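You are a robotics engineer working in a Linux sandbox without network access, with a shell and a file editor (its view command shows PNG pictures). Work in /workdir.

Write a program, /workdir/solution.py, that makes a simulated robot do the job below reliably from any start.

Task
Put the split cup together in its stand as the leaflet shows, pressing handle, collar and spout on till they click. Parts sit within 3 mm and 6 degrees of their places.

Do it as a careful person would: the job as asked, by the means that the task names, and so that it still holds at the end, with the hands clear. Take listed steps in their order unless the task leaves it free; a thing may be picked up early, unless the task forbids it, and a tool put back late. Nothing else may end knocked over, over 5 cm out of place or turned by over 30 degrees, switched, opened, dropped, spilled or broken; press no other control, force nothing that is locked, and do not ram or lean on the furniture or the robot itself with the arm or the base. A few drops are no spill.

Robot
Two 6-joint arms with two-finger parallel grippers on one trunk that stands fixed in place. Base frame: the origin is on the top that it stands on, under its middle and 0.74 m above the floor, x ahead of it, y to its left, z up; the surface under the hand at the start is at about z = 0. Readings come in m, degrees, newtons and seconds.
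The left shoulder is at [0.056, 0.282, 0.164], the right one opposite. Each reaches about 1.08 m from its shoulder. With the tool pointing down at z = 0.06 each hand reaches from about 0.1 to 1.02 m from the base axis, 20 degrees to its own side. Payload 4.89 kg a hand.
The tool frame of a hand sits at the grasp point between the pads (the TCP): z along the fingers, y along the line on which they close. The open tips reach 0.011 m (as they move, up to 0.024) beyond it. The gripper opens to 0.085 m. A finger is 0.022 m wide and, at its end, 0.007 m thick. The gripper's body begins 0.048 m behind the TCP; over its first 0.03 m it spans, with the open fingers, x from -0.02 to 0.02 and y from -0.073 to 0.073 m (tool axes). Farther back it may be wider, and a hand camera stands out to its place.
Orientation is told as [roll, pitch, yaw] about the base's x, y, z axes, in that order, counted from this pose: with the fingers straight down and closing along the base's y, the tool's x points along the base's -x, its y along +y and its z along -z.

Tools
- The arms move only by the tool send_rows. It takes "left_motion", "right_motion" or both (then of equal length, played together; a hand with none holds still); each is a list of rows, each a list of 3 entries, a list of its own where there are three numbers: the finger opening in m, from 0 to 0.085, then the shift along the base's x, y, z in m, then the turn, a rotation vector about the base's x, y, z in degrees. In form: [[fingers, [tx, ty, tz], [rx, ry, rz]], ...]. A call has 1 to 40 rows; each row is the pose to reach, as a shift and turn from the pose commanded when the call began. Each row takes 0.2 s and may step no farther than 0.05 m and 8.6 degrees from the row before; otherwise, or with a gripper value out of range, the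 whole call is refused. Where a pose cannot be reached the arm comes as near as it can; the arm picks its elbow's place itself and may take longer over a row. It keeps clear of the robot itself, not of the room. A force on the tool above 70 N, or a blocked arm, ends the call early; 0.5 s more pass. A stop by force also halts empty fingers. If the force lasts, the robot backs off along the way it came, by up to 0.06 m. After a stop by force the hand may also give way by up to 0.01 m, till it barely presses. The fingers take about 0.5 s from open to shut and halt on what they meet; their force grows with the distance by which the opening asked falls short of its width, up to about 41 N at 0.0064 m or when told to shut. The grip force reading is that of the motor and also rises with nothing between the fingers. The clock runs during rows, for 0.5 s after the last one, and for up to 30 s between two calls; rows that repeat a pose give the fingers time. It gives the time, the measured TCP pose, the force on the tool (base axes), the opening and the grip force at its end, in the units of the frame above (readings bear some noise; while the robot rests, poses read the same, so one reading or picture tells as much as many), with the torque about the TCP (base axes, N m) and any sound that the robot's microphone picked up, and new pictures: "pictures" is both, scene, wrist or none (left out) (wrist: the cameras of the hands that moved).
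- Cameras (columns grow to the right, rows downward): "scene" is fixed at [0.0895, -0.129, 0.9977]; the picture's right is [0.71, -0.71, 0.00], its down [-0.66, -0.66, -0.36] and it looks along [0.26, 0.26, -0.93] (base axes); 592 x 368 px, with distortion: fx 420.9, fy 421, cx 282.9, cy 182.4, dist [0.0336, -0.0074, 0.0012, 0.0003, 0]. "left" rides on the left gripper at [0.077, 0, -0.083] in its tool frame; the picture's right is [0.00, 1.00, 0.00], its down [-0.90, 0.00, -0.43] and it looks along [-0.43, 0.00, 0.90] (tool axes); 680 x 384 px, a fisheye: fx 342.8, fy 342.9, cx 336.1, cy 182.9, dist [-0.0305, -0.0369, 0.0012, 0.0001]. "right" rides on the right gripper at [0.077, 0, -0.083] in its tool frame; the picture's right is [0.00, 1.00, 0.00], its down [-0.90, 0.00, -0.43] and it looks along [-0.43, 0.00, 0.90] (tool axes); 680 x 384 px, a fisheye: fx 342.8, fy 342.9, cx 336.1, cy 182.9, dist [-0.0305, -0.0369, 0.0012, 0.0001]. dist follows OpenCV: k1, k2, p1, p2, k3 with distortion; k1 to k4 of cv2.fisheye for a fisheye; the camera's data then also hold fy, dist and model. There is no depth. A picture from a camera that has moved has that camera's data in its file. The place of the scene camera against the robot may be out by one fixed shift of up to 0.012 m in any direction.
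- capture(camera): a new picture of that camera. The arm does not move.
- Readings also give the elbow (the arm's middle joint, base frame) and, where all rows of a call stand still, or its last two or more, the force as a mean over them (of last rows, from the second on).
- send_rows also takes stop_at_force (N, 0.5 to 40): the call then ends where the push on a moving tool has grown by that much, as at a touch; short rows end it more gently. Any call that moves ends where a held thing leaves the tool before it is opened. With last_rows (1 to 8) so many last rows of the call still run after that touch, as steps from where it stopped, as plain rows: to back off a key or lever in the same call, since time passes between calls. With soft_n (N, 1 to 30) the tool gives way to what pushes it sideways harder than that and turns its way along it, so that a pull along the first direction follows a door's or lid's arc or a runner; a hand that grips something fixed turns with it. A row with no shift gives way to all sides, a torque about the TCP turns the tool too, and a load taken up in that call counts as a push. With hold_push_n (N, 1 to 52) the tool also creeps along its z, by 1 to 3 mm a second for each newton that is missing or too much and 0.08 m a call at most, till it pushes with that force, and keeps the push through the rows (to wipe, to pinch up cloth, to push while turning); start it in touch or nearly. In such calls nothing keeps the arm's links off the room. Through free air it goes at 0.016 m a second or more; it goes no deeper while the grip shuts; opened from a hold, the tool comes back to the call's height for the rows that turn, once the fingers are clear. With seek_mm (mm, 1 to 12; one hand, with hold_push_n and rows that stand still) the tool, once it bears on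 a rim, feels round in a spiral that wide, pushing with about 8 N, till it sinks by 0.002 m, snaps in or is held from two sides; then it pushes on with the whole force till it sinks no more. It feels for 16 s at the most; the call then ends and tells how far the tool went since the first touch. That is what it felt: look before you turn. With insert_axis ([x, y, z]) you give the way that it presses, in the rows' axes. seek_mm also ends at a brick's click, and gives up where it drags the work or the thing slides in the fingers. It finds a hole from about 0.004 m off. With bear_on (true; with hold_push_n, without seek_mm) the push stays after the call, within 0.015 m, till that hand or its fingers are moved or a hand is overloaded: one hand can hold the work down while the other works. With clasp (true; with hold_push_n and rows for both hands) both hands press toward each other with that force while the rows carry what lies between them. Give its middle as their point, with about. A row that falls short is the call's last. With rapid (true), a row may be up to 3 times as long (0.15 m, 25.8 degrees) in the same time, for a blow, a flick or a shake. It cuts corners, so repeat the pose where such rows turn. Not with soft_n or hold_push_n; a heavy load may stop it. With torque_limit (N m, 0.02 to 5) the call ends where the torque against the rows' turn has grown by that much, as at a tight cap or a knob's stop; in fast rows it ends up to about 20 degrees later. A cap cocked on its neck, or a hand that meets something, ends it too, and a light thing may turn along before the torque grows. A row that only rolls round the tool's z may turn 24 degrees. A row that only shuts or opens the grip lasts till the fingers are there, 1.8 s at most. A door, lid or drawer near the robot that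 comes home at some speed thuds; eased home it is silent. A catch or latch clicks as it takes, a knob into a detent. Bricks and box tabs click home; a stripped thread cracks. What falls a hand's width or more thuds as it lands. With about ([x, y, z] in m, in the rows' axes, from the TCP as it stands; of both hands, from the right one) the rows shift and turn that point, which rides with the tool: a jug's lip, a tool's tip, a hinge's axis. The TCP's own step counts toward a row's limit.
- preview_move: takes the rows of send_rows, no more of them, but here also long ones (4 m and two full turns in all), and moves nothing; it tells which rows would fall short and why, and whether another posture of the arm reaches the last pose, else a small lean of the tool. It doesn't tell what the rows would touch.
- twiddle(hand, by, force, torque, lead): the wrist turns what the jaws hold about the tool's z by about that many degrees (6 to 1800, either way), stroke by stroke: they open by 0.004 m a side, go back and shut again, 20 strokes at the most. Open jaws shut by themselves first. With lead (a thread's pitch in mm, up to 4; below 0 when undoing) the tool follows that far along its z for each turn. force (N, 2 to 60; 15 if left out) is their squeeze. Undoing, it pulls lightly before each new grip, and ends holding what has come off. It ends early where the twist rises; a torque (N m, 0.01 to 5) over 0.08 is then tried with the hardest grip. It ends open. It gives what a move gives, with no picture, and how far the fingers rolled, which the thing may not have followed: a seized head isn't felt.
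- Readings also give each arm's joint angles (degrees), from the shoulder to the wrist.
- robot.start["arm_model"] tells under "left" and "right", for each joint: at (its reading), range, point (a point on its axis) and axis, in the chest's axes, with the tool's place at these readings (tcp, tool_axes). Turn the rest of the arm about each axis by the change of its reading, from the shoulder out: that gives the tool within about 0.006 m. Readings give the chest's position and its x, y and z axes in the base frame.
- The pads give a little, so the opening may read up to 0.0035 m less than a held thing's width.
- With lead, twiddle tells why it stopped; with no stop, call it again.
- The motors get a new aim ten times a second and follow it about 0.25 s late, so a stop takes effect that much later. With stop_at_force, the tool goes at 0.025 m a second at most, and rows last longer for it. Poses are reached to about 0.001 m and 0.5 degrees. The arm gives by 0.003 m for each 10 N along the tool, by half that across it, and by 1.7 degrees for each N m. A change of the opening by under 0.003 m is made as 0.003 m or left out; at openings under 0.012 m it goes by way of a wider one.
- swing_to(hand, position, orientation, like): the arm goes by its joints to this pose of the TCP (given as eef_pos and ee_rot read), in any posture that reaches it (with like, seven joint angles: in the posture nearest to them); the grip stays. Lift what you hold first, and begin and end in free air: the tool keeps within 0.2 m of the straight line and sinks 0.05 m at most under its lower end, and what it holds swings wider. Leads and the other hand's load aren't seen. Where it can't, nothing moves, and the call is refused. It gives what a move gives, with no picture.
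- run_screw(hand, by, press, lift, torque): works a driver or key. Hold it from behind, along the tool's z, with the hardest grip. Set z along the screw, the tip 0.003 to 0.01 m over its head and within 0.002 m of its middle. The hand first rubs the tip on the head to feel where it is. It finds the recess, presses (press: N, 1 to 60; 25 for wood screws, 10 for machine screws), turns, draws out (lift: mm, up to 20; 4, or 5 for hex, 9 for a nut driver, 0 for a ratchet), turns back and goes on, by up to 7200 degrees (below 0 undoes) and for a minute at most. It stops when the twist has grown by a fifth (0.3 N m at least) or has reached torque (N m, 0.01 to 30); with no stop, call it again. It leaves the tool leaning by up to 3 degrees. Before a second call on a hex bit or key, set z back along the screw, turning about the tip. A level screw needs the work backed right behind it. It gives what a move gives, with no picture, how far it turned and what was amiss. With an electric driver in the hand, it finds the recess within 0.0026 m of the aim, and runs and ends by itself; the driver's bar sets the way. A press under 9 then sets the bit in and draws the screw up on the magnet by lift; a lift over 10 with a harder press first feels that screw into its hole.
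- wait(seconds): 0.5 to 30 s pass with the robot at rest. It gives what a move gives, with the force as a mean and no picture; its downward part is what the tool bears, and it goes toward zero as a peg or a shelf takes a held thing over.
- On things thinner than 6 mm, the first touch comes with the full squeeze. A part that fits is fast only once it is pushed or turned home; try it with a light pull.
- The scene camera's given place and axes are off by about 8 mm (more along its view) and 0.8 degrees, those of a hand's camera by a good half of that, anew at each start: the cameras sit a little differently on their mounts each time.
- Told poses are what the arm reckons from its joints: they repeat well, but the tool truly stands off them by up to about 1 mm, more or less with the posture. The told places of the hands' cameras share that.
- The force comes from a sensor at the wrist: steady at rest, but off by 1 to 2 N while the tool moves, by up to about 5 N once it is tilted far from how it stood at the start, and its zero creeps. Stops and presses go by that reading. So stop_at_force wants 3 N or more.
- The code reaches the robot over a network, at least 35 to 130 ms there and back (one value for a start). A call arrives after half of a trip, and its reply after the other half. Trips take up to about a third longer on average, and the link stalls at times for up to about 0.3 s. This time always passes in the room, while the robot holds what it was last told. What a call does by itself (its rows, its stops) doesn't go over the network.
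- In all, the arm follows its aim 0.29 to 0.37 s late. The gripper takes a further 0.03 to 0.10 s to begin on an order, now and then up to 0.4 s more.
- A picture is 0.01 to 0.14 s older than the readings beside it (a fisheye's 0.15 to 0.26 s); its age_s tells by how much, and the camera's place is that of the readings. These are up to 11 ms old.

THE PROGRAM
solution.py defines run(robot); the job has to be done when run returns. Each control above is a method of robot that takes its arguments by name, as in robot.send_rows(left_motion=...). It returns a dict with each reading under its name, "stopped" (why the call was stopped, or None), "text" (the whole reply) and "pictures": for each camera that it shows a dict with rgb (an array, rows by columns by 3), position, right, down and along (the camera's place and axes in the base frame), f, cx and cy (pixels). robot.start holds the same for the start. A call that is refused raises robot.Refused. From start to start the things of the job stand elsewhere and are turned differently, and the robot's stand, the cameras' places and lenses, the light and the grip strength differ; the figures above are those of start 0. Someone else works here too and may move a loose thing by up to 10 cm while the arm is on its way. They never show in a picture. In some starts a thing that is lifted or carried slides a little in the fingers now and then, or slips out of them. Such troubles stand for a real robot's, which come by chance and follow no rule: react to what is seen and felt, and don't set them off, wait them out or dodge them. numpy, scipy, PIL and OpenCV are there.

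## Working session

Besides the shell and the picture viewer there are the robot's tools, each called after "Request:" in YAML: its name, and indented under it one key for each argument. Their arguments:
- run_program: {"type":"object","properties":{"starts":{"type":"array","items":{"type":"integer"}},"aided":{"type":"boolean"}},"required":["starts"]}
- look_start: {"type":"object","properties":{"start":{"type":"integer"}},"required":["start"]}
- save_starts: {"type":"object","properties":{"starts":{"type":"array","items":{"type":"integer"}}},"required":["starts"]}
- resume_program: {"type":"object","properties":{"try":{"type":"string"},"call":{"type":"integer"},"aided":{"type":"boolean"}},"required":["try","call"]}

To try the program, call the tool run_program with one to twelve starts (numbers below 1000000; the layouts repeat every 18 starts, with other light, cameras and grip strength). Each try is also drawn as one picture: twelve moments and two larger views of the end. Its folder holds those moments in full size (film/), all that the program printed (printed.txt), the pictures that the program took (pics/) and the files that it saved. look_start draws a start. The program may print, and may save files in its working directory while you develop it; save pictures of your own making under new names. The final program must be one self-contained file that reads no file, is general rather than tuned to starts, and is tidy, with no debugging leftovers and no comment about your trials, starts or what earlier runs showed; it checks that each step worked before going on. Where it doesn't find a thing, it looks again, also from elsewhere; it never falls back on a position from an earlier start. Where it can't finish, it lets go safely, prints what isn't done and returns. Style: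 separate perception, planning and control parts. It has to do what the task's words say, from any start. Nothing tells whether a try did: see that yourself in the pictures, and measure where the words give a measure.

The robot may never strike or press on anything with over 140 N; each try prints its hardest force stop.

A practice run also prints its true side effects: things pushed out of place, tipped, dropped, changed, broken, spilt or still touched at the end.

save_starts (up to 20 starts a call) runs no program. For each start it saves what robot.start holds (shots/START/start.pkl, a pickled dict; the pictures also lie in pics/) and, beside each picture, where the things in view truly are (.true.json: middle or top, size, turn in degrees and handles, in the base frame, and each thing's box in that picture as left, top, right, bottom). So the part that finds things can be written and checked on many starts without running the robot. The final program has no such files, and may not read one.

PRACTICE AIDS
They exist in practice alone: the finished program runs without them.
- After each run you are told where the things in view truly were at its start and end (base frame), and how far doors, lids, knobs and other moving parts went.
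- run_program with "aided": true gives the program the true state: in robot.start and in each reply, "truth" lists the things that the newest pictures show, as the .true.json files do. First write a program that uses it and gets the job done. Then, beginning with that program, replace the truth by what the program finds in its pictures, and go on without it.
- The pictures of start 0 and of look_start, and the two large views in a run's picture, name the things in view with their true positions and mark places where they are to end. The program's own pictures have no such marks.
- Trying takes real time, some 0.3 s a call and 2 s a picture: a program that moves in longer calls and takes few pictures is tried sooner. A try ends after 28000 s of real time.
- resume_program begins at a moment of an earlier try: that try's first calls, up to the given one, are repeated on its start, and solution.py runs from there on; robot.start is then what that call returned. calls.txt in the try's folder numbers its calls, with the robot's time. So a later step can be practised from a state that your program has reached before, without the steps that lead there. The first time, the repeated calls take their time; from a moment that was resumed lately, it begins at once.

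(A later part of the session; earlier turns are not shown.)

```bash
cd /workdir && cat src/60_planner.py
```

```text
# ======================================================================================
# Planning, part 3: postures, routes, grasps and viewpoints that keep clear of things
# ======================================================================================

STANDOFF, LIFT, HOVER, CRUISE = 50 * MM, 45 * MM, 6 * MM, 0.13
HORIZON, SLACK, MOST_LEAN, EASY_REACH = 15 * MM, 4 * MM, 65, 0.68


def backed_off(tool, distance=STANDOFF):
    return tool @ shift(z=-distance)


def raised(pose, height):
    return moved(pose, height * Z)


def lean_of(tool):
    return angle_between(tool[:3, 2], -Z)


def camera_pose(target, azimuth, slant, distance, offset=0):
    """A camera that sees the target along a line this far from the vertical, offset degrees toward the fingers."""
    level = turn(Z, azimuth)
    sight = (level @ turn(Y, -slant))[:3, :3] @ -Z
    axes = (level @ turn(Y, offset - slant))[:3, :3] @ np.column_stack([Y, X, -Z])
    return pose_of(target - distance * sight, axes)


def hand_bodies(tool, gap, load=None):
    """A gripper at this pose and what it holds, as bodies in the base frame."""
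    return [Body("gripper", tool, shape=gripper_shape(gap))] + ([Body(load.kind, tool @ load.pose)] if load else [])


def clearances(movers, bodies, horizon=HORIZON):
    """For each body, how far the movers are from it, if that is under the horizon."""
    least = np.full(len(bodies), horizon)
    for mover, (k, body) in itertools.product(movers, enumerate(bodies)):
        local, shape = inverse(body.pose) @ mover.pose, mover.shape
        if body.shape.clearance(carry(local, [shape.middle]), np.array([shape.radius]), horizon) < horizon:
            least[k] = body.shape.clearance(carry(local, shape.skin), np.zeros(len(shape.skin)), least[k])
    return least


def refuges_of(arm):
    """Postures in which an arm can wait: first in front of its shoulder, then higher and farther to its own side."""
    base, side = arm.points[0] * [1, 1, 0], np.sign(arm.points[0, 1])
    tools = [pose_of(base) @ turn(Z, side * swing) @ shift(0.36, -side * 0.135, height) @ turn(Y, 180)
             for swing in (0, 20, 50, 85) for height in (0.27, 0.42)]
    return [joints for joints in map(arm.solve, tools) if joints is not None]


@dataclass
class Handover:
    """The giver holds the part at this pose, and the other hand takes it with this grasp."""
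    pose: np.ndarray
    grasp: Grasp


class Planner:
    def __init__(self, driver, scene, cameras):
        self.driver, self.scene, self.cameras, self.arms = driver, scene, cameras, driver.arms
        self.refuges = {hand: refuges_of(arm) for hand, arm in self.arms.items()}
        self.spurned = Counter()

    # ---- postures ----

    def arms_gap(self, hand, joints, other_joints, close=False):
        """How much more than they need the two arms keep apart. If close, the grippers are left to a finer test."""
        arm, other = self.arms[hand], self.arms[OTHER[hand]]
        gaps = cdist(arm.balls(joints), other.balls(other_joints)) - arm.radii[:, None] - other.radii
        return gaps[~(close & (arm.link == 6)[:, None] & (other.link == 6))].min() - 12 * MM

    def link_gaps(self, hand, joints, bodies):
        """How far the links keep from each body, from each other and from where they have been blocked before."""
        arm = self.arms[hand]
        centres, links = arm.balls(joints), (arm.link > 0) & (arm.link < 6)
        gaps = [body.shape.clearance(carry(inverse(body.pose), centres[links]), arm.radii[links], SLACK)
                for body in bodies]
        gaps += [(np.abs(joints - blocked)[:3].max() - 3) * 5 * MM for blocked in self.driver.blocked_at[hand]]
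        return np.array([*gaps, arm.self_clearance(centres) + SLACK])

    def posture(self, hand, tool, gap, bodies, margin, near=None):
        """Joint angles that put the tool there with the margin all round the gripper, or None."""
        joints = self.arms[hand].solve(tool, near)
        if (joints is None or self.link_gaps(hand, joints, bodies).min() < SLACK
                or np.any(clearances(hand_bodies(tool, gap), bodies, 2 * margin) < margin)):
            return None
        return joints

    def can_make_way(self, hand, joints):
        """Whether the other arm has somewhere to wait while this one is in the posture."""
        other = OTHER[hand]
        return any(self.arms_gap(hand, joints, refuge) > SLACK
                   and self.link_gaps(other, refuge, self.scene.fixtures).min() > 0 for refuge in self.refuges[other])

    # ---- grasps ----

    def can_grasp(self, hand, grasp, pose, bodies, lift=LIFT):
        """Whether the hand can come to this grasp of a part so placed, and raise it or lower it there."""
        tool = pose @ grasp.pose
        joints = self.posture(hand, tool, grasp.opening, bodies, 1.2 * MM) if lean_of(tool) < MOST_LEAN else None
        return joints is not None and self.can_make_way(hand, joints) and all(
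            self.posture(hand, there, grasp.opening, bodies, 1.2 * MM, joints) is not None
            for there in (backed_off(tool), backed_off(tool, STANDOFF / 3), raised(tool, lift), raised(tool, lift / 3)))

    def awkwardness(self, hand, tool):
        """A cost for a leaning tool, a long reach and a wrist that is rolled far round."""
        to_base = (self.arms[hand].points[0] - tool[:3, 3]) * [1, 1, 0]
        roll = angle_between(tool[:3, 0], to_base)
        return (lean_of(tool) / 45) ** 2 + 3 * np.linalg.norm(to_base) + (roll / 180) ** 2

    def options(self, hands, grasps, poses):
        """Tuples of cost, hand, grasp and pose for holding a part at one of the poses, cheapest first."""
        def cost(hand, grasp, pose):
            return grasp.cost + self.spurned[hand, grasp] + self.awkwardness(hand, pose @ grasp.pose)

        ways = [(hand, grasp, pose) for hand, grasp, pose in itertools.product(hands, grasps, poses)
                if lean_of(pose @ grasp.pose) < MOST_LEAN]
        return sorted(((cost(*way), *way) for way in ways), key=lambda option: option[0])

    def can_fit(self, hand, grasp, step, seat, bodies):
        return self.can_grasp(hand, grasp, raised(seat, step.let_go), bodies, step.entry - step.let_go + 15 * MM)

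    def seats_for(self, hand, grasp, step, seats, pose):
        """Yields the seats to which the hand can bring the part from this pose with this grasp, best first."""
        options = sorted(self.options([hand], [grasp], seats), key=lambda o: o[0] + apart(o[3], pose)[1] / 120)
        return (seat for *_, seat in options if self.can_fit(hand, grasp, step, seat, self.scene.bodies()))

    def ways_to_pick(self, part, step, seats):
        """Yields pairs of hand and grasp: some that can fit the part, some that can pass it on, then any others."""
        bodies = self.scene.bodies(part)
        picks = self.options(HANDS, usable_grasps(part.kind), [part.pose])
        direct = sorted(((cost + onward + apart(part.pose, seat)[1] / 120, hand, grasp, seat)
                         for cost, hand, grasp, _ in picks
                         for onward, _, _, seat in self.options([hand], [grasp], seats)), key=lambda option: option[0])

        @functools.lru_cache(maxsize=None)
        def can_pick(hand, grasp):
            return self.can_grasp(hand, grasp, part.pose, bodies)

        def fitting(hands):
            return ((hand, grasp) for _, hand, grasp, seat in direct
                    if hand in hands and can_pick(hand, grasp) and self.can_fit(hand, grasp, step, seat, bodies))

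        def lifting(hands):
            return ((hand, grasp) for _, hand, grasp, _ in picks if hand in hands and can_pick(hand, grasp))

        def passing(hands):
            ways = itertools.islice(lifting(hands), 12)
            return (way for way in ways if next(self.handovers(*way, step, seats, bodies), None))

        near = {hand for hand, arm in self.arms.items() if np.hypot(*(part.middle - arm.points[0])[:2]) < EASY_REACH}
        for hands, ways in (*itertools.product((near, set(HANDS) - near), (fitting, passing)), (HANDS, lifting)):
            yield from itertools.islice(ways(hands), 3)

    def shifts_for(self, part):
        """Level shifts that slide a part on the table past all else, those that leave it most room first."""
        def gaps(way, height):
            slid = Body(part.kind, moved(part.pose, way + height * Z))
            return clearances([slid], self.scene.bodies(part), height)

        def room(way):
            reach = min(np.hypot(*(part.middle + way - arm.points[0])[:2]) for arm in self.arms.values())
            return gaps(way, 40 * MM).sum() - max(0.3 - reach, reach - 0.55, 0)

        least = gaps(np.zeros(3), 2 * MM) - 1.5 * MM
        ways = [length * radial(angle) for length in (0.08, 0.04) for angle in range(0, 360, 20)]
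        return sorted((way for way in ways if self.scene.inside(part.middle + way)
                       and all(np.all(gaps(way * k / 8, 2 * MM) > least) for k in range(1, 9))), key=room, reverse=True)

    def ways_to_drag(self, part):
        """For some pairs of hand and touch, the best shift by which they can drag a part that lies on the table."""
        bodies, ways = self.scene.bodies(part), {}
        shifts = self.shifts_for(part) if carry(part.pose, part.shape.corners)[:, 2].min() < 0.03 else []
        touches = ((hand, touch) for _, hand, touch, _ in self.options(HANDS, list(touches_of(part)), [part.pose])
                   if clear_of_part(part.kind, touch) and self.can_grasp(hand, touch, part.pose, bodies))
        for way, (hand, touch) in itertools.product(shifts, itertools.islice(touches, 15)):
            stages = (moved(part.pose, way * k / 3) for k in (3, 2, 1))
            if len(ways) < 4 and all(self.can_grasp(hand, touch, pose, bodies) for pose in stages):
                ways.setdefault((hand, touch), way)
        return ways

    def choose_press(self, part):
        """The nearest hand that can press on a fitted part, and how. None if there is none."""
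        def effort(hand, press):
            return np.divide(apart(self.driver.tool(hand), part.pose @ press.pose), (0.1, 100)).sum()

        options = sorted(itertools.product(HANDS, presses_of(part.kind)), key=lambda option: effort(*option))
        return next((option for option in options if self.can_grasp(*option, part.seat, self.scene.bodies(part))), None)

    def free_spots(self, kind, pose):
        """Poses in this attitude at which a part can be set down on the board clear of all else."""
        pose = raised(pose, BOARD_THICKNESS - carry(pose, SHAPES[kind].corners)[:, 2].min())
        for x, y in itertools.product((-0.15, 0.14, -0.22, 0.26), (-0.07, 0, 0.07)):
            place = carry(self.scene.stand.pose, (x, y, 0))
            spot = moved(pose, (place - carry(pose, SHAPES[kind].middle)) * [1, 1, 0])
            if clearances([Body(kind, raised(spot, HORIZON + MM))], self.scene.bodies()).min() >= HORIZON:
                yield spot

    def handovers(self, giver, hold, step, seats, bodies):
        """Yields ways for the other hand to take the part in mid-air with a grasp that can fit it."""
        taker = OTHER[giver]

        def coming_to(grasp):
            return [body for back in (0, 15 * MM) for body in hand_bodies(backed_off(grasp.pose, back), grasp.opening)]

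        def posture_at(hand, tool):
            joints = self.posture(hand, tool, WIDE, bodies, 20 * MM)
            return None if joints is None or self.arms[hand].solve(backed_off(tool), joints) is None else joints

        giving, tried = hand_bodies(hold.pose, hold.width) + coming_to(hold), set()
        for _, _, grasp, seat in self.options([taker], usable_grasps(step.kind), seats):
            if (grasp in tried or angle_between(grasp.pose[:3, 2], hold.pose[:3, 2]) < 55
                    or clearances(coming_to(grasp), giving).min() < SLACK
                    or not self.can_fit(taker, grasp, step, seat, bodies)):
                continue
            tried.add(grasp)
            for pose in self.meetings(giver, hold, grasp):
                postures = posture_at(giver, pose @ hold.pose), posture_at(taker, pose @ grasp.pose)
                if all(joints is not None for joints in postures) and self.arms_gap(giver, *postures, True) > SLACK:
                    yield Handover(pose, grasp)
                    break

    def meetings(self, giver, hold, grasp):
        """Poses of a part high over the board at which each hand comes to it from its own side."""
        ways = hold.pose[:3, 2], grasp.pose[:3, 2]
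        across = unit(ways[0] - ways[1])
        onward = ways[0] + ways[1] + 0.05 * np.cross(across, hold.pose[:3, 1])
        sideways = -np.sign(self.arms[giver].points[0, 1]) * Y
        axes = Rotation.align_vectors([sideways, -Z], [across, unit(onward)], weights=[np.inf, 1])[0].as_matrix()
        for pitch, roll, x, yaw in itertools.product((-20, -50, 10), (0, 20, -20), (0.36, 0.44), (0, 25, -25)):
            yield shift(x, 0, 0.23) @ turn(Z, yaw) @ turn(Y, pitch) @ turn(X, roll) @ pose_of(axes=axes)

    # ---- routes ----

    def climb(self, hand, joints, gap, load, height):
        """Yields postures that raise the tool till all that it carries is above the height, as far as it reaches."""
        arm = self.arms[hand]
        tool = arm.tool(joints)
        rise = height - min(carry(body.pose, body.shape.corners)[:, 2].min() for body in hand_bodies(tool, gap, load))
        for level in np.linspace(0, rise, int(rise / (15 * MM)) + 2)[1:] if rise > 0 else ():
            joints = arm.solve(raised(tool, level), joints)
            if joints is None:
                return
            yield joints

    @staticmethod
    def swing(postures):
        """Close-set postures on straight lines in joint space through these."""
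        path = []
        for a, b in zip(postures, postures[1:]):
            count = int(np.abs(b - a) @ [0.7, 0.7, 0.6, 0.3, 0.3, 0.15] / 1.5) + 1
            path += [a + (b - a) * (k + 1) / count for k in range(count)]
        return path

    def detours(self, hand, start, goal):
        """Yields lists of postures to pass through on the way, the plainest first."""
        arm, random = self.arms[hand], np.random.default_rng(0)
        behind = [arm.solve(backed_off(arm.tool(joints), 0.08), joints) for joints in (start, goal)]
        yield from ([], [joints for joints in behind if joints is not None], self.refuges[hand][:1])
        for _ in range(25):
            midway = start + random.uniform(0.2, 0.8, 6) * (goal - start)
            via = arm.solve(moved(arm.tool(midway), random.uniform((-0.15, -0.15, 0), (0.15, 0.15, 0.2))), midway)
            if via is not None:
                yield [via]

    def route(self, hand, goal, other_joints=None):
        """Tool poses on a clear way to the goal posture, over the top of things; None if there is none."""
        driver, arm, other = self.driver, self.arms[hand], OTHER[hand]
        start, other_joints = driver.joints(hand), driver.joints(other) if other_joints is None else other_joints
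        if np.abs(goal - start).max() < 0.3:
            return []
        load = self.scene.load(hand)
        gap = driver.gap(hand) if load else driver.opening[hand]
        other_hand = hand_bodies(self.arms[other].tool(other_joints), driver.gap(other), self.scene.load(other))
        bodies = self.scene.bodies() + other_hand

        def hand_room(joints):
            return clearances(hand_bodies(arm.tool(joints), gap, load), bodies)

        def arm_room(joints):
            return np.r_[self.link_gaps(hand, joints, bodies), self.arms_gap(hand, joints, other_joints, close=True)]

        def is_free(joints):
            return np.all(arm_room(joints) >= arm_margins) and np.all(hand_room(joints) >= hand_margins)

        if min(hand_room(goal).min(), arm_room(goal).min()) < 0:
            return None
        tightest = np.minimum(hand_room(start), hand_room(goal))
        hand_margins, arm_margins = np.minimum(0.7 * tightest, tightest - MM), np.minimum(arm_room(start) - MM, 0)
        distance, angle = apart(arm.tool(start), arm.tool(goal))
        heights = (0,) * int(distance < 0.04 and angle < 20) + (CRUISE, CRUISE + 0.04, CRUISE + 0.1)
        climbs = [[[joints, *itertools.takewhile(is_free, self.climb(hand, joints, gap, load, height))]
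                   for joints in (start, goal)] for height in heights]
        for via, (up, down) in itertools.product(self.detours(hand, start, goal), climbs):
            across = self.swing([up[-1], *via, down[-1]])
            if all(is_free(joints) for first in (4, 2, 0, 1, 3) for joints in across[first::5]):
                return [arm.tool(joints) for joints in up[1:] + across + down[-2::-1]]
        return None

    def trip(self, hand, goal, *later):
        """Pairs of hand and route that take the arm to the goal posture; None if there is no way.

        The other arm goes first, if it has to make way for that or for the later postures.
        """
        other, giving = OTHER[hand], self.scene.load(OTHER[hand]) is not None
        for waiting in [self.driver.joints(other)] + ([] if giving else self.refuges[other]):
            if all(self.arms_gap(hand, joints, waiting, close=giving) > 0 for joints in (goal, *later)):
                retreat = self.route(other, waiting)
                route = None if retreat is None else self.route(hand, goal, waiting)
                if route is not None:
                    return [(other, retreat), (hand, route)]
        return None

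    # ---- viewpoints ----

    def lookout(self, hand, target, azimuth, slant, distance, offset=0):
        """A clear posture for such a look at the target, or None."""
        tool = camera_pose(target, azimuth, slant, distance, offset) @ inverse(self.cameras[hand].pose)
        return self.posture(hand, tool, WIDE, self.scene.bodies(), 20 * MM)

    def bearings(self, target):
        """Pairs of hand and azimuth for a look at the target, the handiest first."""
        bases = {hand: arm.points[0] for hand, arm in self.arms.items()}
        return [(hand, heading(target - bases[hand]) + swing)
                for hand in sorted(HANDS, key=lambda hand: np.linalg.norm(target - bases[hand]))
                for swing in (30, -30, 60, -60, 0, 90, -90, 135, -135, 180)]

    def watching(self, hand, tools, gap, shape, pose):
        """Postures from which the hand sees a part that the other hand works on at these tool poses, best first."""
        worker, now = OTHER[hand], self.driver.joints(hand)
        working = [joints for joints in (self.arms[worker].solve(tool) for tool in tools) if joints is not None]
        points = carry(pose, shape.flesh[:60])
        target, first_eye = points.mean(0), (tools[0] @ self.cameras[worker].pose)[:3, 3]
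        placed = [(shape, pose), (gripper_shape(gap), tools[0])]
        placed += [(body.shape, body.pose) for body in self.scene.bodies()]

        def worth(joints):
            camera = self.arms[hand].tool(joints) @ self.cameras[hand].pose
            eye = camera[:3, 3]
            if angle_between(camera[:3, 2], target - eye) > 20:
                return -1
            seen = np.mean(cast(eye, unit(points - eye), placed)[3] == 0)
            crossing = abs(np.sin((heading(eye - target) - heading(first_eye - target)) * DEG))
            return (seen * (0.4 + 0.6 * min(crossing, 0.8)) * (0.25 / np.linalg.norm(eye - target)) ** 0.5
                    - np.abs(joints - now).sum() / 3000 + 0.1 * (joints is now))

        ahead = heading(target - self.arms[hand].points[0])
        options = [self.lookout(hand, target, ahead + swing, slant, distance, 6)
                   for swing in range(-100, 101, 20) for slant in (45, 60) for distance in (0.24, 0.3)]
        options = [joints for joints in options + [now] if joints is not None
                   and all(self.arms_gap(hand, joints, other) > SLACK for other in working)]
        return sorted(options, key=worth, reverse=True)
```

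```bash
cd /workdir && cat dev/lib.py dev/tail.py dev/upto.py dev/reg.py dev/s.sh dev/emu2.sh dev/sub.py; ls dev runs | head -150
```

```text
import glob, json, os, pickle, re
_src=''.join(open(f).read() for f in sorted(glob.glob('/workdir/src/[0-8]*.py')))
exec(compile(_src,'sol','exec'))
np.set_printoptions(precision=4,suppress=True,linewidth=170)
def pic(path):
    c=json.load(open(path.replace('.png','.json'))); c['rgb']=cv2.imread(path)[:,:,::-1].copy(); return c
_a=np.radians(25.5)
CAM=pose_of([0.077,0,-0.083],np.column_stack([[0,1,0],[-np.cos(_a),0,-np.sin(_a)],[-np.sin(_a),0,np.cos(_a)]]))
def rawview(run,n,mount,side='left',gap=0.085):
    p=pic(glob.glob(f'/workdir/runs/{run:03d}_*/pics/{n:03d}_{side}.png')[0])
    told=pose_of(p['position'],np.column_stack([p[k] for k in('right','down','along')]))
    v=View(p,side,mount,{side:told@inverse(CAM)},{side:gap}); v.name=f'{run}/{n}'; return v
def overlay(view,traces,scale=3,pad=25,crop=True,gain=1.0,extra=()):
    im=np.clip(view.rgb[:,:,::-1]*gain,0,255).astype(np.uint8); im=cv2.resize(im,None,fx=scale,fy=scale,interpolation=cv2.INTER_CUBIC); P=[]
    def dot(p,c): cv2.circle(im,tuple(np.round((p+0.5)*scale-0.5).astype(int).tolist()),1,c,-1)
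    for e in traces:
        if e.view is not view: continue
        px=view.camera.pixels(e.local()); m=e.misfit(); P.append(px)
        for p,mm,w in zip(px,m,e.weight): dot(p,(0,255,0) if abs(mm)<0.6 and w>0.12 else (0,220,255) if abs(mm)<1.1 and w>0.12 else (0,0,255))
    for pts in extra:
        for p in view.pixels(pts): dot(p,(255,0,255))
    if crop and P:
        P=np.vstack(P); a=np.maximum((P.min(0)-pad)*scale,0).astype(int); b=((P.max(0)+pad)*scale).astype(int); im=im[a[1]:b[1],a[0]:b[0]].copy()
    cv2.putText(im,getattr(view,'name',''),(3,14),0,0.5,(255,255,0),1)
    return im
def show(ims,width=1800,out='/workdir/dev/sheet.png'):
    rows=[[]]
    for i in ims:
        if rows[-1] and sum(j.shape[1]+3 for j in rows[-1])+i.shape[1]>width: rows.append([])
        rows[-1].append(i)
    R=[]
    for r in rows:
        H=max(i.shape[0] for i in r); R.append(np.hstack([cv2.copyMakeBorder(i,0,H-i.shape[0]+3,0,3,cv2.BORDER_CONSTANT) for i in r]))
    W=max(r.shape[1] for r in R); cv2.imwrite(out,np.vstack([cv2.copyMakeBorder(r,0,0,0,W-r.shape[1],cv2.BORDER_CONSTANT) for r in R]))
def fmt(p):
    return f"[{p[0,3]*1e3:.2f} {p[1,3]*1e3:.2f} {p[2,3]*1e3:.2f}] rpy {np.round(Rotation.from_matrix(p[:3,:3]).as_euler('xyz',degrees=True),2)}"
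def fit_dims(make,dims,views,body,bodies,others=(),rounds=3,sig=2.0):
    """make(dims dict)->Shape. Joint fit of dims and free poses by finite differences."""
    from scipy.optimize import least_squares
    keys=list(dims); d0=np.array([dims[k] for k in keys],float); d=d0.copy()
    for it in range(rounds):
        body.shape=make(dict(zip(keys,d)))
        tr=fit(views,bodies,others,FINE if it==0 else SETTLED)
        if it==0: tr=fit(views,bodies,others,(4,))
        base=body.shape; J=[]
        mine=[e for e in tr if e.body is body]
        r0=np.concatenate([e.misfit() for e in mine]); w=np.concatenate([e.weight for e in mine])
        for k in range(len(keys)):
            dd=d.copy(); dd[k]+=1e-4; s=make(dict(zip(keys,dd)))
            if s.points.shape!=base.points.shape or np.abs(s.points-base.points).max()>1e-5:
                dd[k]-=2e-4; s=make(dict(zip(keys,dd)))
            body.shape=s; J.append((np.concatenate([e.misfit() for e in mine])-r0)/(dd[k]-d[k]))
        body.shape=base; p0=body.pose.copy()
        for k in range(6):
            t=np.zeros(6); t[k]=1e-6; body.pose=p0@twist_pose(t); J.append((np.concatenate([e.misfit() for e in mine])-r0)/1e-6)
        body.pose=p0; J=np.array(J).T
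        st=block_diag(np.eye(len(keys))/sig**2,body.stiffness); off=np.r_[d-d0,pose_twist(inverse(body.prior)@body.pose)]; x=np.zeros(J.shape[1])
        for tol in (2,1.2,0.8,0.8):
            ww=w/(1+((r0+J@x)/tol)**2)**2; N=J.T@(J*ww[:,None])+st; x=np.linalg.solve(N,-J.T@(ww*r0)-st@off)
        d=d+x[:len(keys)]; body.pose=p0@twist_pose(x[len(keys):])
    body.shape=make(dict(zip(keys,d))); tr=fit(views,bodies,others,(2,2)); sd=np.sqrt(np.diag(np.linalg.inv(N)))
    print(body.kind,fmt(body.pose),'support %.2f'%body.support); print('  ',', '.join(f'{k}={v:.2f}({s:.2f})' for k,v,s in zip(keys,d,sd)))
    return tr
def Tool(r,s): return pose_of(r[s+'_eef_pos'],Rotation.from_euler('xyz',r[s+'_ee_rot'],degrees=True).as_matrix()@np.diag([-1,1,-1]))
def logviews(d):
    log=dict(pickle.load(open(d+'/log.pkl','rb'))); st=log['start']; V={}
    cams={s:Camera(st['pictures'][s],s,Tool(st,s)) for s in('left','right')}
    if 'over1' in log: cams['left'].balance(log['over1']['pictures']['left']['rgb']); cams['right'].balance(log['over2']['pictures']['right']['rgb'])
    for k,r in log.items():
        for s,p in r['pictures'].items():
            if s=='scene': continue
            v=View(cams[s],p['rgb'],{h:Tool(r,h) for h in cams},{h:r[h+'_finger_gap'] for h in cams}); v.name=k+s[0]; V[v.name]=v
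    return log,cams,V
TRUE={'cup':'split cup','handle':'cup handle','collar':'cup collar','spout':'cup spout','lid':'dust lid','stand':'cup stand'}
def truth_err(b,T):
    c=[t for t in T if t['name']==TRUE.get(b.kind,b.kind)]
    if not c: return 'no truth'
    t=min(c,key=lambda t:np.linalg.norm(t['centre']-b.middle)); e=(b.middle-t['centre'])/MM
    return '%5.1f %5.1f %5.1f yaw %6.1f tilt %4.1f/%d'%(*e,wrap(heading(b.pose[:3,0])-t['yaw']),angle_between(b.pose[:3,2],Z),t['tilt'])
def load(d):
    """returns rec, cams, views by number"""
    rec=pickle.load(open(d+'/rec.pkl','rb')); st=rec[0][1]
    cams={s:Camera(st['pictures'][s],s,Tool(st,s)) for s in('left','right')}
    last=[r[1] for r in rec if 'mounts' in r[1]]; V={}
    for k,r in rec:
        if k=='view' and not np.any(cams[r['hand']].gain!=1): cams[r['hand']].balance(cv2.imdecode(r['jpg'],1))
    if last:
        for h in cams: cams[h].pose=last[-1]['mounts'][h]; cams[h].gain=last[-1]['gains'][h]
    for k,r in rec:
        if k=='view':
            v=View(cams[r['hand']],cv2.imdecode(r['jpg'],1),r['tools'],r['gaps']); v.name='v%d%s'%(r['n'],r['hand'][0]); v.n=r['n']; v.truth=r['truth']; V[r['n']]=v
    return rec,cams,V
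def scene_at(r):
    sc=Scene(); sc.anchor(Body(*r['stand'])); sc.loose=[Body(*b) for b in r['loose']]; sc.fitted=[Body(*b) for b in r['fitted']]; sc.held=r['held'] and Body(*r['held']); return sc
def plain(v,scale=1.0): return overlay(v,[],scale,crop=False)
def job_at(d,r,rec=None):
    rec=rec or pickle.load(open(d+'/rec.pkl','rb'))
    class R: start=rec[0][1]
    J=Job(R); sc=scene_at(r); J.scene=J.planner.scene=sc; J.cup=next((b for b in sc.fitted if b.kind=='cup'),None)
    for h in J.cameras: J.cameras[h].pose=r['mounts'][h]
    return J


# ---------------- development logging (not part of the final program) ----------------
import warnings; warnings.simplefilter('ignore', UserWarning)
import pickle as _pk, time as _tm, traceback as _tb
np.set_printoptions(precision=2, suppress=True, linewidth=170)
_LOG = []
_REC = []
def _say(*a):
    _LOG.append(' '.join(str(x) for x in a))
def _fmt(p):
    return f"[{p[0,3]*1e3:.1f} {p[1,3]*1e3:.1f} {p[2,3]*1e3:.1f}] rpy {np.round(Rotation.from_matrix(p[:3,:3]).as_euler('xyz',degrees=True),1)}"
_TRUE = {'cup': 'split cup', 'handle': 'cup handle', 'collar': 'cup collar', 'spout': 'cup spout', 'lid': 'dust lid', 'stand': 'cup stand'}
class _Spy:
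    def __init__(s, r):
        s.r = r; s.n = 0; s.truth = []
    def __getattr__(s, k):
        v = getattr(s.r, k)
        if k in ('start', 'Refused'): return v
        def call(**kw):
            out = v(**kw); s.n += 1
            if out.get('truth'): s.truth = out['truth']
            if k == 'send_rows':
                h = 'left' if 'left_motion' in kw else 'right'; rows = kw[h + '_motion']
                known = ('time_s', 'left', 'right', 'chest', 'stopped')
                extra = [l for l in out['text'].split('\n') if l and not l.startswith(('time_s', 'left_', 'right_', 'chest', 'left joints', 'right joints'))]
                _say(f"  #{s.n} t={out['time_s']} {h[0]} n={len(rows)} g={rows[-1][0]*1e3:.0f} d={np.round(np.array(rows[-1][1])*1e3,1)} r={np.linalg.norm(rows[-1][2]):.0f}",
                     {a: b for a, b in kw.items() if 'motion' not in a} or '', '->', np.round(np.array(out[h + '_eef_pos']) * 1e3, 1), 'F', out[h + '_ft_force'],
                     f"gap {out[h+'_finger_gap']*1e3:.1f}/{out[h+'_grasp_force']}", ' | '.join(extra).replace('the force on the tool changed by as much as was asked', 'TOUCH').split('; the commanded')[0] + ''.join(' HEARD' + l[5:] for l in extra[1:] if l.startswith('heard')))
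            elif k == 'wait':
                extra = [l for l in out['text'].split('\n') if l and not l.startswith(('time_s', 'left_', 'right_', 'chest', 'left joints', 'right joints'))]
                if extra: _say(f'  #{s.n} wait', extra)
            return out
        return call
def _terr(kind, pose):
    c = [t for t in _SPY.truth if t['name'] == _TRUE.get(kind, kind)]
    if not c or kind == 'stand': return ''
    m = carry(pose, SHAPES[kind].middle); t = min(c, key=lambda t: np.linalg.norm(t['centre'] - m))
    return 'vs truth %s tilt %s' % (np.round((m - t['centre']) / MM, 1), t['tilt'])
def _wrap(cls, name, after=None, before=None):
    f = getattr(cls, name)
    def g(self, *a, **k):
        if before: before(self, *a, **k)
        t0 = _tm.process_time(); r = f(self, *a, **k)
        if after: after(self, r, _tm.process_time() - t0, *a, **k)
        return r
    setattr(cls, name, g)
def _state(b): return (b.kind, b.pose.copy(), b.hand)
_vinit = View.__init__
def _vi(self, camera, rgb, tools, gaps):
    _vinit(self, camera, rgb, tools, gaps); self.n = len([r for r in _REC if r[0] == 'view'])
    _REC.append(('view', dict(n=self.n, call=_SPY.n, hand=camera.hand, jpg=cv2.imencode('.png', np.asarray(rgb, np.uint8))[1], tools=tools, gaps=gaps, truth=_SPY.truth)))
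View.__init__ = _vi
def _snap(name):
    def before(sc, *a, **k):
        def enc(x):
            if isinstance(x, View): return ('V', x.n)
            if isinstance(x, Body): return ('B', _state(x), [v.n for v in x.views])
            if isinstance(x, (list, tuple)): return [enc(y) for y in x]
            return x if isinstance(x, (str, float, int, np.ndarray, type(None))) else None
        _REC.append((name, dict(args=enc(a), stand=sc.stand and _state(sc.stand), loose=[_state(b) for b in sc.loose], fitted=[_state(b) for b in sc.fitted],
                                held=sc.held and _state(sc.held), mounts={h: c.pose.copy() for h, c in _JOB.cameras.items()}, gains={h: c.gain for h, c in _JOB.cameras.items()})))
    return before
def _b(b, pose=None): return f"{b.kind} {_fmt(b.pose)} sup {b.support:.2f} ev {b.evidence} {_terr(b.kind, b.pose if pose is None else pose)}"
_wrap(Scene, 'find', lambda s, r, t, kind, v, **k: _say(f'FIND v{[x.n for x in v]} {t:.1f}s', kind, [_b(b) for b in s.loose if not b.__dict__.get('said') and not b.__dict__.update(said=1)]), _snap('find'))
_wrap(Scene, 'track', lambda s, r, t, p, v: _say(f'TRACK v{v.n}', r, _b(p)), _snap('track'))
_wrap(Scene, 'gauge_held', lambda s, r, t, v, *a: _say(f'HELD v{[x.n for x in v]}', r, _b(s.held, v[0].tools[s.held.hand] @ s.held.pose), 'at', _fmt(v[0].tools[s.held.hand] @ s.held.pose), 'mate', a and a[0] and _fmt(a[0].pose) + ' %.2f' % a[0].support, f'{t:.1f}s'), _snap('gauge_held'))
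_wrap(Scene, 'gauge_placed', lambda s, r, t, p, v, *a: _say(f'PLACED v{[x.n for x in v]}', r is not None, r and _b(r)), _snap('gauge_placed'))
_wrap(Scene, 'anchor', lambda s, r, t, st: _say('STAND', _b(st), {h: pose_twist(inverse(c.prior) @ c.pose) / np.repeat([DEG, MM], 3) for h, c in _JOB.cameras.items() if c.prior is not None}))
_wrap(Job, 'reach_for', lambda s, r, t, p, *a: _say(f'PLAN {p.kind} {t:.1f}s', r and (r[0], 'grasp', _fmt(r[1].pose), 'w', round(r[1].width*1e3,1), 'lean %.0f' % lean_of(p.pose @ r[1].pose))), lambda s, p, *a: _snap('plan')(s.scene, p))
_wrap(Job, 'insert', None, lambda s, step, seat: _say('SEAT', _fmt(seat) + ' lean %.0f' % lean_of(seat @ s.grasp.pose)))
_wrap(Job, 'lower', lambda s, r, t, step, seat: _say('LOWER', step.kind, r, 'height %.1f' % ((s.held_pose() - seat)[2, 3] * 1e3)))
_wrap(Job, 'press', lambda s, r, t, p, f: _say('PRESS', p.kind, f, r))
_wrap(Job, 'hand_over', None, lambda s, *a: _say('HANDOVER'))
_wrap(Planner, 'watching', lambda s, r, t, *a: _say(f'WATCH {t:.1f}s', len(r), r[:1]))
_wrap(Planner, 'route', lambda s, r, t, *a: (r is None and t > 0.1 or t > 2.5) and _say(f'ROUTE {t:.1f}s', r is not None, a, 'from', s.driver.joints(a[0])))
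_jinit = Job.__init__
def _ji(self, robot):
    global _JOB
    _JOB = self; _jinit(self, robot)
Job.__init__ = _ji
_minit = Mishap.__init__
Mishap.__init__ = lambda self, *a: (_minit(self, *a), _say('MISHAP', *a))[0]
_run = run
def run(robot):
    global _SPY
    _SPY = _Spy(robot)
    _REC.append(('start', {k: v for k, v in robot.start.items()}))
    try:
        _run(_SPY)
    except Exception:
        _say(_tb.format_exc()); print(_tb.format_exc()[-700:])
    finally:
        open('log.txt', 'w').write('\n'.join(_LOG) + '\n'); _pk.dump(_REC, open('rec.pkl', 'wb'))

LEAFLET = LEAFLET[:7]
ATTEMPTS = 2
# regression of recorded perception calls: python3 dev/reg.py NAMES glob...
exec(open('/workdir/dev/lib.py').read())
import sys
from multiprocessing import Pool
def one(d):
    rec,cams,V=load(d); out=[]; n=0
    for k,r in rec:
        if k=='gauge_placed': n+=1
        if d[-2:] in('49','54') and n>6: break
        if k not in sys.argv[1].split(','): continue
        sc=scene_at(r); a=r['args']
        if k=='gauge_placed':
            part=sc.fitted[-1]; views=[V[x[1]] for x in a[1]]; step=LEAFLET[min(len(sc.fitted)-1,9)]
            part.seat=sc.mate(step.mate).pose@step.seats[0]; f=sc.gauge_placed(part,views); ok=f is not None; old=part; f=f or part; f.seat=part.seat; part=f; pose=part.pose
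            extra=(agreement(views,part,sc.in_sight(old)).get(part.shape.colour,0),is_in(step,[part.seat],part.pose,2.5*MM))
        elif k=='track':
            part=min(sc.loose,key=lambda b:apart(b.pose,a[0][1][1])[0],default=None)
            if part is None or apart(part.pose,a[0][1][1])[0]>1e-6: continue
            part.views=[V[i] for i in a[0][2]]; views=[V[a[1][1]]]; ok=sc.track(part,views[0]); pose=part.pose; extra=(agreement(views,part,sc.in_sight(part)).get(part.shape.colour,0),True)
        else:
            views=[V[x[1]] for x in a[0]]; mate=None if a[1] is None else sc.mate(a[1][1][0])
            if mate is not None: mate.seat=mate.pose.copy()
            ok=sc.gauge_held(views,mate,a[2]); part=sc.held; pose=part.seen_in(views[0]); extra=(1,True)
        T=[t for v in views for t in v.truth if t['name']==TRUE.get(part.kind,part.kind)]; m=carry(pose,part.shape.middle)
        e=min([(m-t['centre'])/MM for t in T],key=np.linalg.norm,default=np.zeros(3))
        out.append((k,part.kind,d[5:],views[0].n,bool(ok),part.support,part.evidence,*extra,e))
    return out
D=sorted(sum((glob.glob(g) for g in sys.argv[2:]),[]))
with Pool(2) as p: O=sum(p.map(one,D,1),[])
for key in sorted({o[:2] for o in O}):
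    G=[o for o in O if o[:2]==key]; ok=[o for o in G if o[4]]; E=np.array([o[-1] for o in ok])
    print('%-13s %-15s n=%3d ok=%3d home=%3d sup min %.2f med %.2f ev min %3d agree min %.2f'%(*key,len(G),len(ok),sum(o[8] for o in G),min(o[5] for o in G),np.median([o[5] for o in G]),min(o[6] for o in G),min(o[7] for o in G)),'bias',E.mean(0).round(1),'sd',E.std(0).round(1),'max',np.abs(E).max(0).round(1),[o[2:4] for o in G if not(o[4] and o[8])][:4])
#!/bin/bash
# short digest of a run
for d in "$@"; do echo "== $d"; grep -E "MISHAP|LOWER.*False|HANDOVER|Traceback|TRACK.*False|HELD.*False|PLACED.*False|left the tool|HEARD|heard: [^s]|blocked|reach|above" $d/log.txt | cut -c1-${W:-200}; done
#!/bin/bash
# dev/emu2.sh MODE first last
m=$(( ($2+$3)/2 )); cd /workdir
OMP_NUM_THREADS=1 python3 dev/emu.py $1 $2 $m > /tmp/a.txt 2>&1 & OMP_NUM_THREADS=1 python3 dev/emu.py $1 $m $3 > /tmp/b.txt 2>&1; wait; cat /tmp/a.txt /tmp/b.txt | cut -c1-${W:-330}
def sub(f, old, new):
    p='/workdir/src/'+f; s=open(p).read(); assert s.count(old)==1,(f,old,s.count(old)); open(p,'w').write(s.replace(old,new))
dev:
ba.py
base.py
build.py
cam.py
colours.py
crop.py
d1.py
d10.py
d2.py
d3.py
d4.py
d5.py
d6.py
d7.py
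d8.py
d9.py
drop.py
emu.py
emu2.sh
leaf0.png
leaf1.png
leaf2.png
leaf3.png
lib.py
m.py
meas.py
mont.py
mount_left.npy
p1.py
p2.py
peek.py
photo.py
pk.py
reg.py
s.sh
s0.png
s1.png
sheet.png
sheet.py
sheet2.png
solution_022.py
solution_025.py
src_010
src_014
src_backup_021
src_backup_022
src_backup_024
st.py
stress.py
sub.py
t1.py
t2.py
t3.py
tail.py
upto.py
w.py
why.py

runs:
002_start0
003_start0
004_start0
005_start19
005_start20
005_start21
005_start22
005_start24
005_start25
005_start26
005_start28
005_start29
005_start31
005_start33
005_start35
006_start0
007_start0
008_start0
009_start0
010_start0
011_start0
012_start0
013_start0
014_start37
014_start38
014_start39
014_start40
014_start41
014_start42
014_start43
014_start44
014_start45
014_start46
014_start47
014_start48
015_start43
016_start43
017_start46
018_start37
018_start40
018_start41
019_start42
019_start44
019_start47
019_start49
019_start50
019_start51
019_start52
019_start53
019_start54
020_start55
020_start56
020_start57
021_start58
021_start59
021_start60
022_start108
022_start109
022_start110
022_start111
022_start112
022_start113
022_start114
022_start115
022_start116
023_start113
024_start61
024_start62
024_start63
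025_start117
025_start118
025_start119
025_start120
025_start121
025_start122
025_start123
025_start124
025_start125
026_start124
027_start124
028_start124
029_start124
```

```bash
cd /workdir && ls runs/*/rec.pkl | wc -l && ls runs/*/rec.pkl | tr '\n' ' ' && echo && grep -n "PLAN handle" runs/026_start124/log.txt | head -3; awk '/PLAN handle/{f=1} f' runs/026_start124/log.txt | cut -c1-220 | sed -n 14,75p
```

```text
43
runs/007_start0/rec.pkl runs/008_start0/rec.pkl runs/009_start0/rec.pkl runs/010_start0/rec.pkl runs/011_start0/rec.pkl runs/012_start0/rec.pkl runs/013_start0/rec.pkl runs/014_start37/rec.pkl runs/014_start38/rec.pkl runs/014_start39/rec.pkl runs/014_start40/rec.pkl runs/014_start41/rec.pkl runs/014_start42/rec.pkl runs/014_start43/rec.pkl runs/014_start44/rec.pkl runs/014_start45/rec.pkl runs/014_start46/rec.pkl runs/014_start47/rec.pkl runs/014_start48/rec.pkl runs/018_start37/rec.pkl runs/018_start40/rec.pkl runs/018_start41/rec.pkl runs/019_start42/rec.pkl runs/019_start44/rec.pkl runs/019_start47/rec.pkl runs/019_start49/rec.pkl runs/019_start50/rec.pkl runs/019_start51/rec.pkl runs/019_start52/rec.pkl runs/019_start53/rec.pkl runs/019_start54/rec.pkl runs/020_start55/rec.pkl runs/020_start56/rec.pkl runs/020_start57/rec.pkl runs/021_start58/rec.pkl runs/021_start59/rec.pkl runs/021_start60/rec.pkl runs/023_start113/rec.pkl runs/024_start61/rec.pkl runs/024_start62/rec.pkl runs/024_start63/rec.pkl runs/026_start124/rec.pkl runs/027_start124/rec.pkl 
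173:PLAN handle 2.3s ('left', 'grasp', '[28.0 26.1 29.0] rpy [-90.   0. 165.]', 'w', 10.0, 'lean 15')
184:PLAN handle 0.1s ('right', 'grasp', '[44.5 -15.2 5.2] rpy [180.  45. -90.]', 'w', 14.5, 'lean 68')
254:PLAN handle 0.3s ('right', 'grasp', '[44.5 -17.3 14.3] rpy [180.  45. -90.]', 'w', 14.5, 'lean 46')
TRACK v53 True handle [360.0 -2.6 229.9] rpy [ 15.7 -35.3  12.2] sup 0.84 ev 71 vs truth [-0.6 -1.4 -0.5] tilt 39
  #206 t=418.8 r n=7 g=24 d=[ 3.9 19.  -7.4] r=2  -> [395.9 -35.8 267.7] F [-1.1, -2.8, -0.9] gap 24.1/0.1 
  #207 t=421.5 r n=10 g=24 d=[  2.5  25.4 -11.3] r=0 {'stop_at_force': 8} -> [398.2 -10.6 255.8] F [-0.6, -3.0, -0.9] gap 24.1/0.1 
  #208 t=423.0 r n=3 g=0 d=[0. 0. 0.] r=0  -> [398.5 -10.6 256.1] F [-0.5, -1.7, -0.9] gap 14.8/47.2 
  #209 t=424.5 l n=3 g=19 d=[0. 0. 0.] r=0  -> [358.6  16.8 274.9] F [0.7, 1.8, 0.2] gap 18.7/0.2 
  #210 t=427.2 l n=10 g=19 d=[-5.8 45.8 19.2] r=0  -> [353.3  62.1 293.8] F [0.4, 1.2, -0.5] gap 18.7/0.0 
  #211 t=431.2 l n=16 g=19 d=[ 66.8 222.5 -24. ] r=72  -> [420.1 285.1 270.7] F [0.3, 0.1, -0.4] gap 18.7/0.1 
SEAT [294.0 3.2 59.1] rpy [  0.    0.  -89.3] lean 45
  #212 t=437.9 r n=28 g=0 d=[-119.   -30.8 -152.8] r=111  -> [279.7 -41.7 103.5] F [0.6, -0.3, 1.0] gap 14.8/47.2 
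WATCH 0.2s 21 [array([ 30.41, -11.43, 122.1 , 114.53,  77.55, -71.05])]
  #213 t=442.9 l n=20 g=19 d=[-110.9 -227.2  -57.4] r=102  -> [309.2  57.8 212.6] F [-0.2, 1.1, -0.2] gap 18.7/0.1 
  #214 t=444.6 l n=3 g=85 d=[0. 0. 0.] r=0  -> [309.2  57.8 212.5] F [-0.4, 0.9, 0.0] gap 85.3/0.1 
HELD v[54, 55] True handle [-8.4 44.5 15.1] rpy [134.6   0.4 -89.4] sup 0.79 ev 92 vs truth [-0.2 -0.6 -0.1] tilt 0 at [295.8 2.9 98.8] rpy [ -0.5   0.3 -90. ] mate [293.4 60.3 22.9] rpy [ -0.2  -0.1 -87.5] 0.53 1.8s
  #218 t=449.6 r n=6 g=0 d=[ 2.4 -0.1 -9.4] r=3  -> [281.8 -41.3  93.5] F [0.7, -0.2, 1.0] gap 14.8/46.6 
HELD v[56, 57] True handle [-8.3 44.4 15.6] rpy [134.5   0.6 -89.8] sup 0.78 ev 91 vs truth [ 0.2 -0.5 -0.4] tilt 1 at [296.3 3.9 88.2] rpy [ -0.5  -0.6 -87.6] mate [293.6 60.7 23.5] rpy [ -0.1   0.  -88.9] 0.45 0.7s
  #222 t=453.7 r n=6 g=0 d=[-2.6  0.5  0.4] r=2  -> [279.3 -40.7  94.5] F [0.3, -0.1, 0.5] gap 14.8/46.9 
HELD v[58, 59] True handle [-8.1 44.1 15.9] rpy [134.6   0.6 -89.7] sup 0.77 ev 90 vs truth [ 0.3 -0.6 -0.5] tilt 0 at [294.9 4.0 89.4] rpy [  0.    0.2 -88.7] mate [293.6 60.6 23.4] rpy [ -0.1   0.1 -89.3] 0.47 0.6s
  #226 t=457.4 r n=5 g=0 d=[-0.7  0.3 -2.7] r=0  -> [278.6 -40.7  91.2] F [0.3, -0.5, 0.8] gap 14.8/47.2 
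  #227 t=459.7 r n=11 g=0 d=[  0.   0. -10.] r=0 {'stop_at_force': 6} -> [278.6 -40.4  86.6] F [0.1, -0.7, 2.4] gap 14.8/47.5 stopped in row 8 (right hand): TOUCH
  #228 t=477.0 r n=3 g=0 d=[0. 0. 0.] r=0 {'hold_push_n': 8, 'seek_mm': 3, 'insert_axis': [0, 0, -1]} -> [278.7 -41.2  83.2] F [-0.7, -1.6, 7.8] gap 14.8/46.6 the right tool went since the first touch: [0.0001, -0.0009, 
  #229 t=490.6 r n=3 g=0 d=[0. 0. 0.] r=0 {'hold_push_n': 8, 'seek_mm': 3, 'insert_axis': [0, 0, -1]} -> [281.1 -46.3  75.4] F [0.1, -0.3, 2.1] gap 14.8/46.5 the right tool went since the first touch: [0.0025, -0.005, -0
  #230 t=498.1 r n=3 g=0 d=[0. 0. 0.] r=0 {'hold_push_n': 8, 'seek_mm': 3, 'insert_axis': [0, 0, -1]} -> [281.2 -51.7  53.5] F [0.5, -0.7, 2.1] gap 14.8/46.6 the right tool went since the first touch: [0.0001, -0.0054, -
LOWER handle True height 5.7
  #231 t=499.6 r n=3 g=24 d=[0. 0. 0.] r=0  -> [281.3 -51.6  53.6] F [0.6, 0.2, 1.0] gap 23.8/0.4 
  #232 t=502.3 r n=10 g=24 d=[-39.6  -7.2  29.6] r=0  -> [241.9 -58.7  82.7] F [0.6, 0.0, 0.6] gap 23.8/0.2 
  #233 t=507.1 r n=18 g=24 d=[ 178.3 -226.3  187. ] r=56  -> [ 419.9 -285.   270. ] F [0.2, -0.2, 0.1] gap 23.8/0.0 
  #234 t=509.4 l n=8 g=0 d=[-14.5 -57.5 -65.1] r=18  -> [294.8   0.2 147.3] F [-0.1, 0.3, 0.4] gap 0.0/38.0 
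  #235 t=511.3 l n=6 g=0 d=[ -0.1   0.  -14.9] r=0  -> [294.9   0.2 132.4] F [0.2, 0.0, 0.3] gap 0.0/37.4 
  #236 t=513.7 l n=13 g=0 d=[ -0.1   0.  -17.9] r=0 {'stop_at_force': 5} -> [295.7  -0.3 123.4] F [0.1, 0.1, 1.9] gap 0.0/37.2 stopped in row 9 (left hand): TOUCH
  #237 t=517.4 l n=15 g=0 d=[0. 0. 0.] r=0 {'hold_push_n': 20} -> [296.5  -3.2 120.8] F [0.4, -6.5, 18.9] gap 0.0/37.6 
  #238 t=521.1 l n=15 g=0 d=[0. 0. 0.] r=0 {'hold_push_n': 35} -> [295.4   1.4  60.8] F [-2.0, 9.4, 33.2] gap 0.0/37.8 
  #239 t=524.8 l n=15 g=0 d=[0. 0. 0.] r=0 {'hold_push_n': 50} -> [295.5   1.2  60.7] F [-5.1, 12.2, 48.8] gap 0.0/37.1 
  #240 t=527.5 l n=10 g=0 d=[-0.1 -1.5 50. ] r=0  -> [294.4  -1.1  92.9] F [0.0, 0.2, -0.1] gap 0.0/38.4 
  #241 t=529.5 l n=6 g=0 d=[ 0.9  1.  17.8] r=2  -> [295.2  -0.7 110.6] F [-0.1, 0.1, 0.2] gap 0.0/37.9 
PRESS handle (20, 35, 50) True
  #242 t=531.5 l n=6 g=0 d=[-0.6  0.6 36.9] r=2  -> [294.9   0.2 147. ] F [0.2, -0.4, -0.2] gap 0.0/37.9 
  #243 t=533.4 l n=6 g=0 d=[ -0.1   0.  -14.8] r=0  -> [295.1   0.1 132.6] F [0.0, 0.1, 0.4] gap 0.0/38.0 
  #244 t=536.7 l n=13 g=0 d=[ -0.2   0.1 -18. ] r=0 {'stop_at_force': 5} -> [294.4  -0.4 114.8] F [-0.1, 0.0, 0.5] gap 0.0/38.0 
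  #245 t=539.4 l n=10 g=0 d=[ 0.1 -0.1 50. ] r=0  -> [294.2  -0.2 164.6] F [-0.2, 0.1, -0.3] gap 0.0/38.0 
PRESS handle (20, 35, 50) False
PLACED v[60, 61] False None
  #249 t=545.5 l n=18 g=0 d=[125.5 285.  105.4] r=89  -> [419.8 284.9 270. ] F [0.0, -0.7, 0.0] gap 0.0/37.8 
  #250 t=550.0 r n=19 g=24 d=[-126.6  302.8   51.9] r=93  -> [293.5  17.6 321.5] F [-0.3, 0.5, 0.7] gap 23.8/0.0 
  #251 t=551.7 r n=3 g=85 d=[0. 0. 0.] r=0  -> [293.5  17.6 321.5] F [-0.4, 0.7, 0.7] gap 85.3/0.1 
MISHAP there is no clear way for the right arm
MISHAP there is no clear way for the right arm
  #254 t=556.2 r n=12 g=85 d=[  42.  -108.3  -75.5] r=46  -> [335.3 -90.5 246.4] F [0.0, -0.6, 0.2] gap 85.3/0.0 
MISHAP there is no clear way for the right arm
MISHAP there is no clear way for the right arm
MISHAP there is no clear way for the right arm
  #257 t=561.4 r n=16 g=85 d=[41.4 94.1 -0.1] r=75  -> [376.9   3.6 246.1] F [-0.3, -0.2, 0.0] gap 85.3/0.1 
PLACED v[62, 63, 64] False None
  #260 t=565.5 r n=8 g=0 d=[-82.1  -3.3 -98.5] r=17  -> [294.7  -0.1 148.2] F [-0.1, -0.1, 0.2] gap 0.0/35.4 
  #261 t=567.4 r n=6 g=0 d=[ -0.    0.1 -15.2] r=0  -> [294.7  -0.2 132.8] F [-0.1, 0.3, 0.4] gap 0.0/35.3 
  #262 t=570.9 r n=14 g=0 d=[ -0.1   0.2 -18.1] r=0 {'stop_at_force': 5} -> [294.3   0.8 114.7] F [0.3, 0.0, 0.5] gap 0.0/35.1 
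  #263 t=573.6 r n=10 g=0 d=[ 0.1 -0.1 50. ] r=0  -> [294.3   0.3 164.2] F [0.3, -0.5, 0.0] gap 0.0/35.4 
PRESS handle (10,) False
MISHAP the handle does not go home
  #265 t=579.7 r n=21 g=0 d=[ 113.4 -180.1   71.4] r=116  -> [ 407.9 -179.5  235.8] F [0.3, -0.1, 0.0] gap 0.0/35.8 
  #266 t=583.0 r n=13 g=0 d=[  12.1 -105.4   34.1] r=65  -> [ 420.1 -285.2  269.6] F [0.4, 0.1, 0.0] gap 0.0/34.9 
  #267 t=584.7 r n=5 g=0 d=[-0.   0.   0.1] r=0  -> [ 420.1 -285.2  269.6] F [0.3, 0.3, 0.0] gap 0.0/35.4 
  #268 t=589.4 r n=19 g=0 d=[-126.7  302.9  -13.4] r=93  -> [293.1  17.8 257.1] F [-0.5, 0.4, 0.7] gap 0.0/35.6 
```

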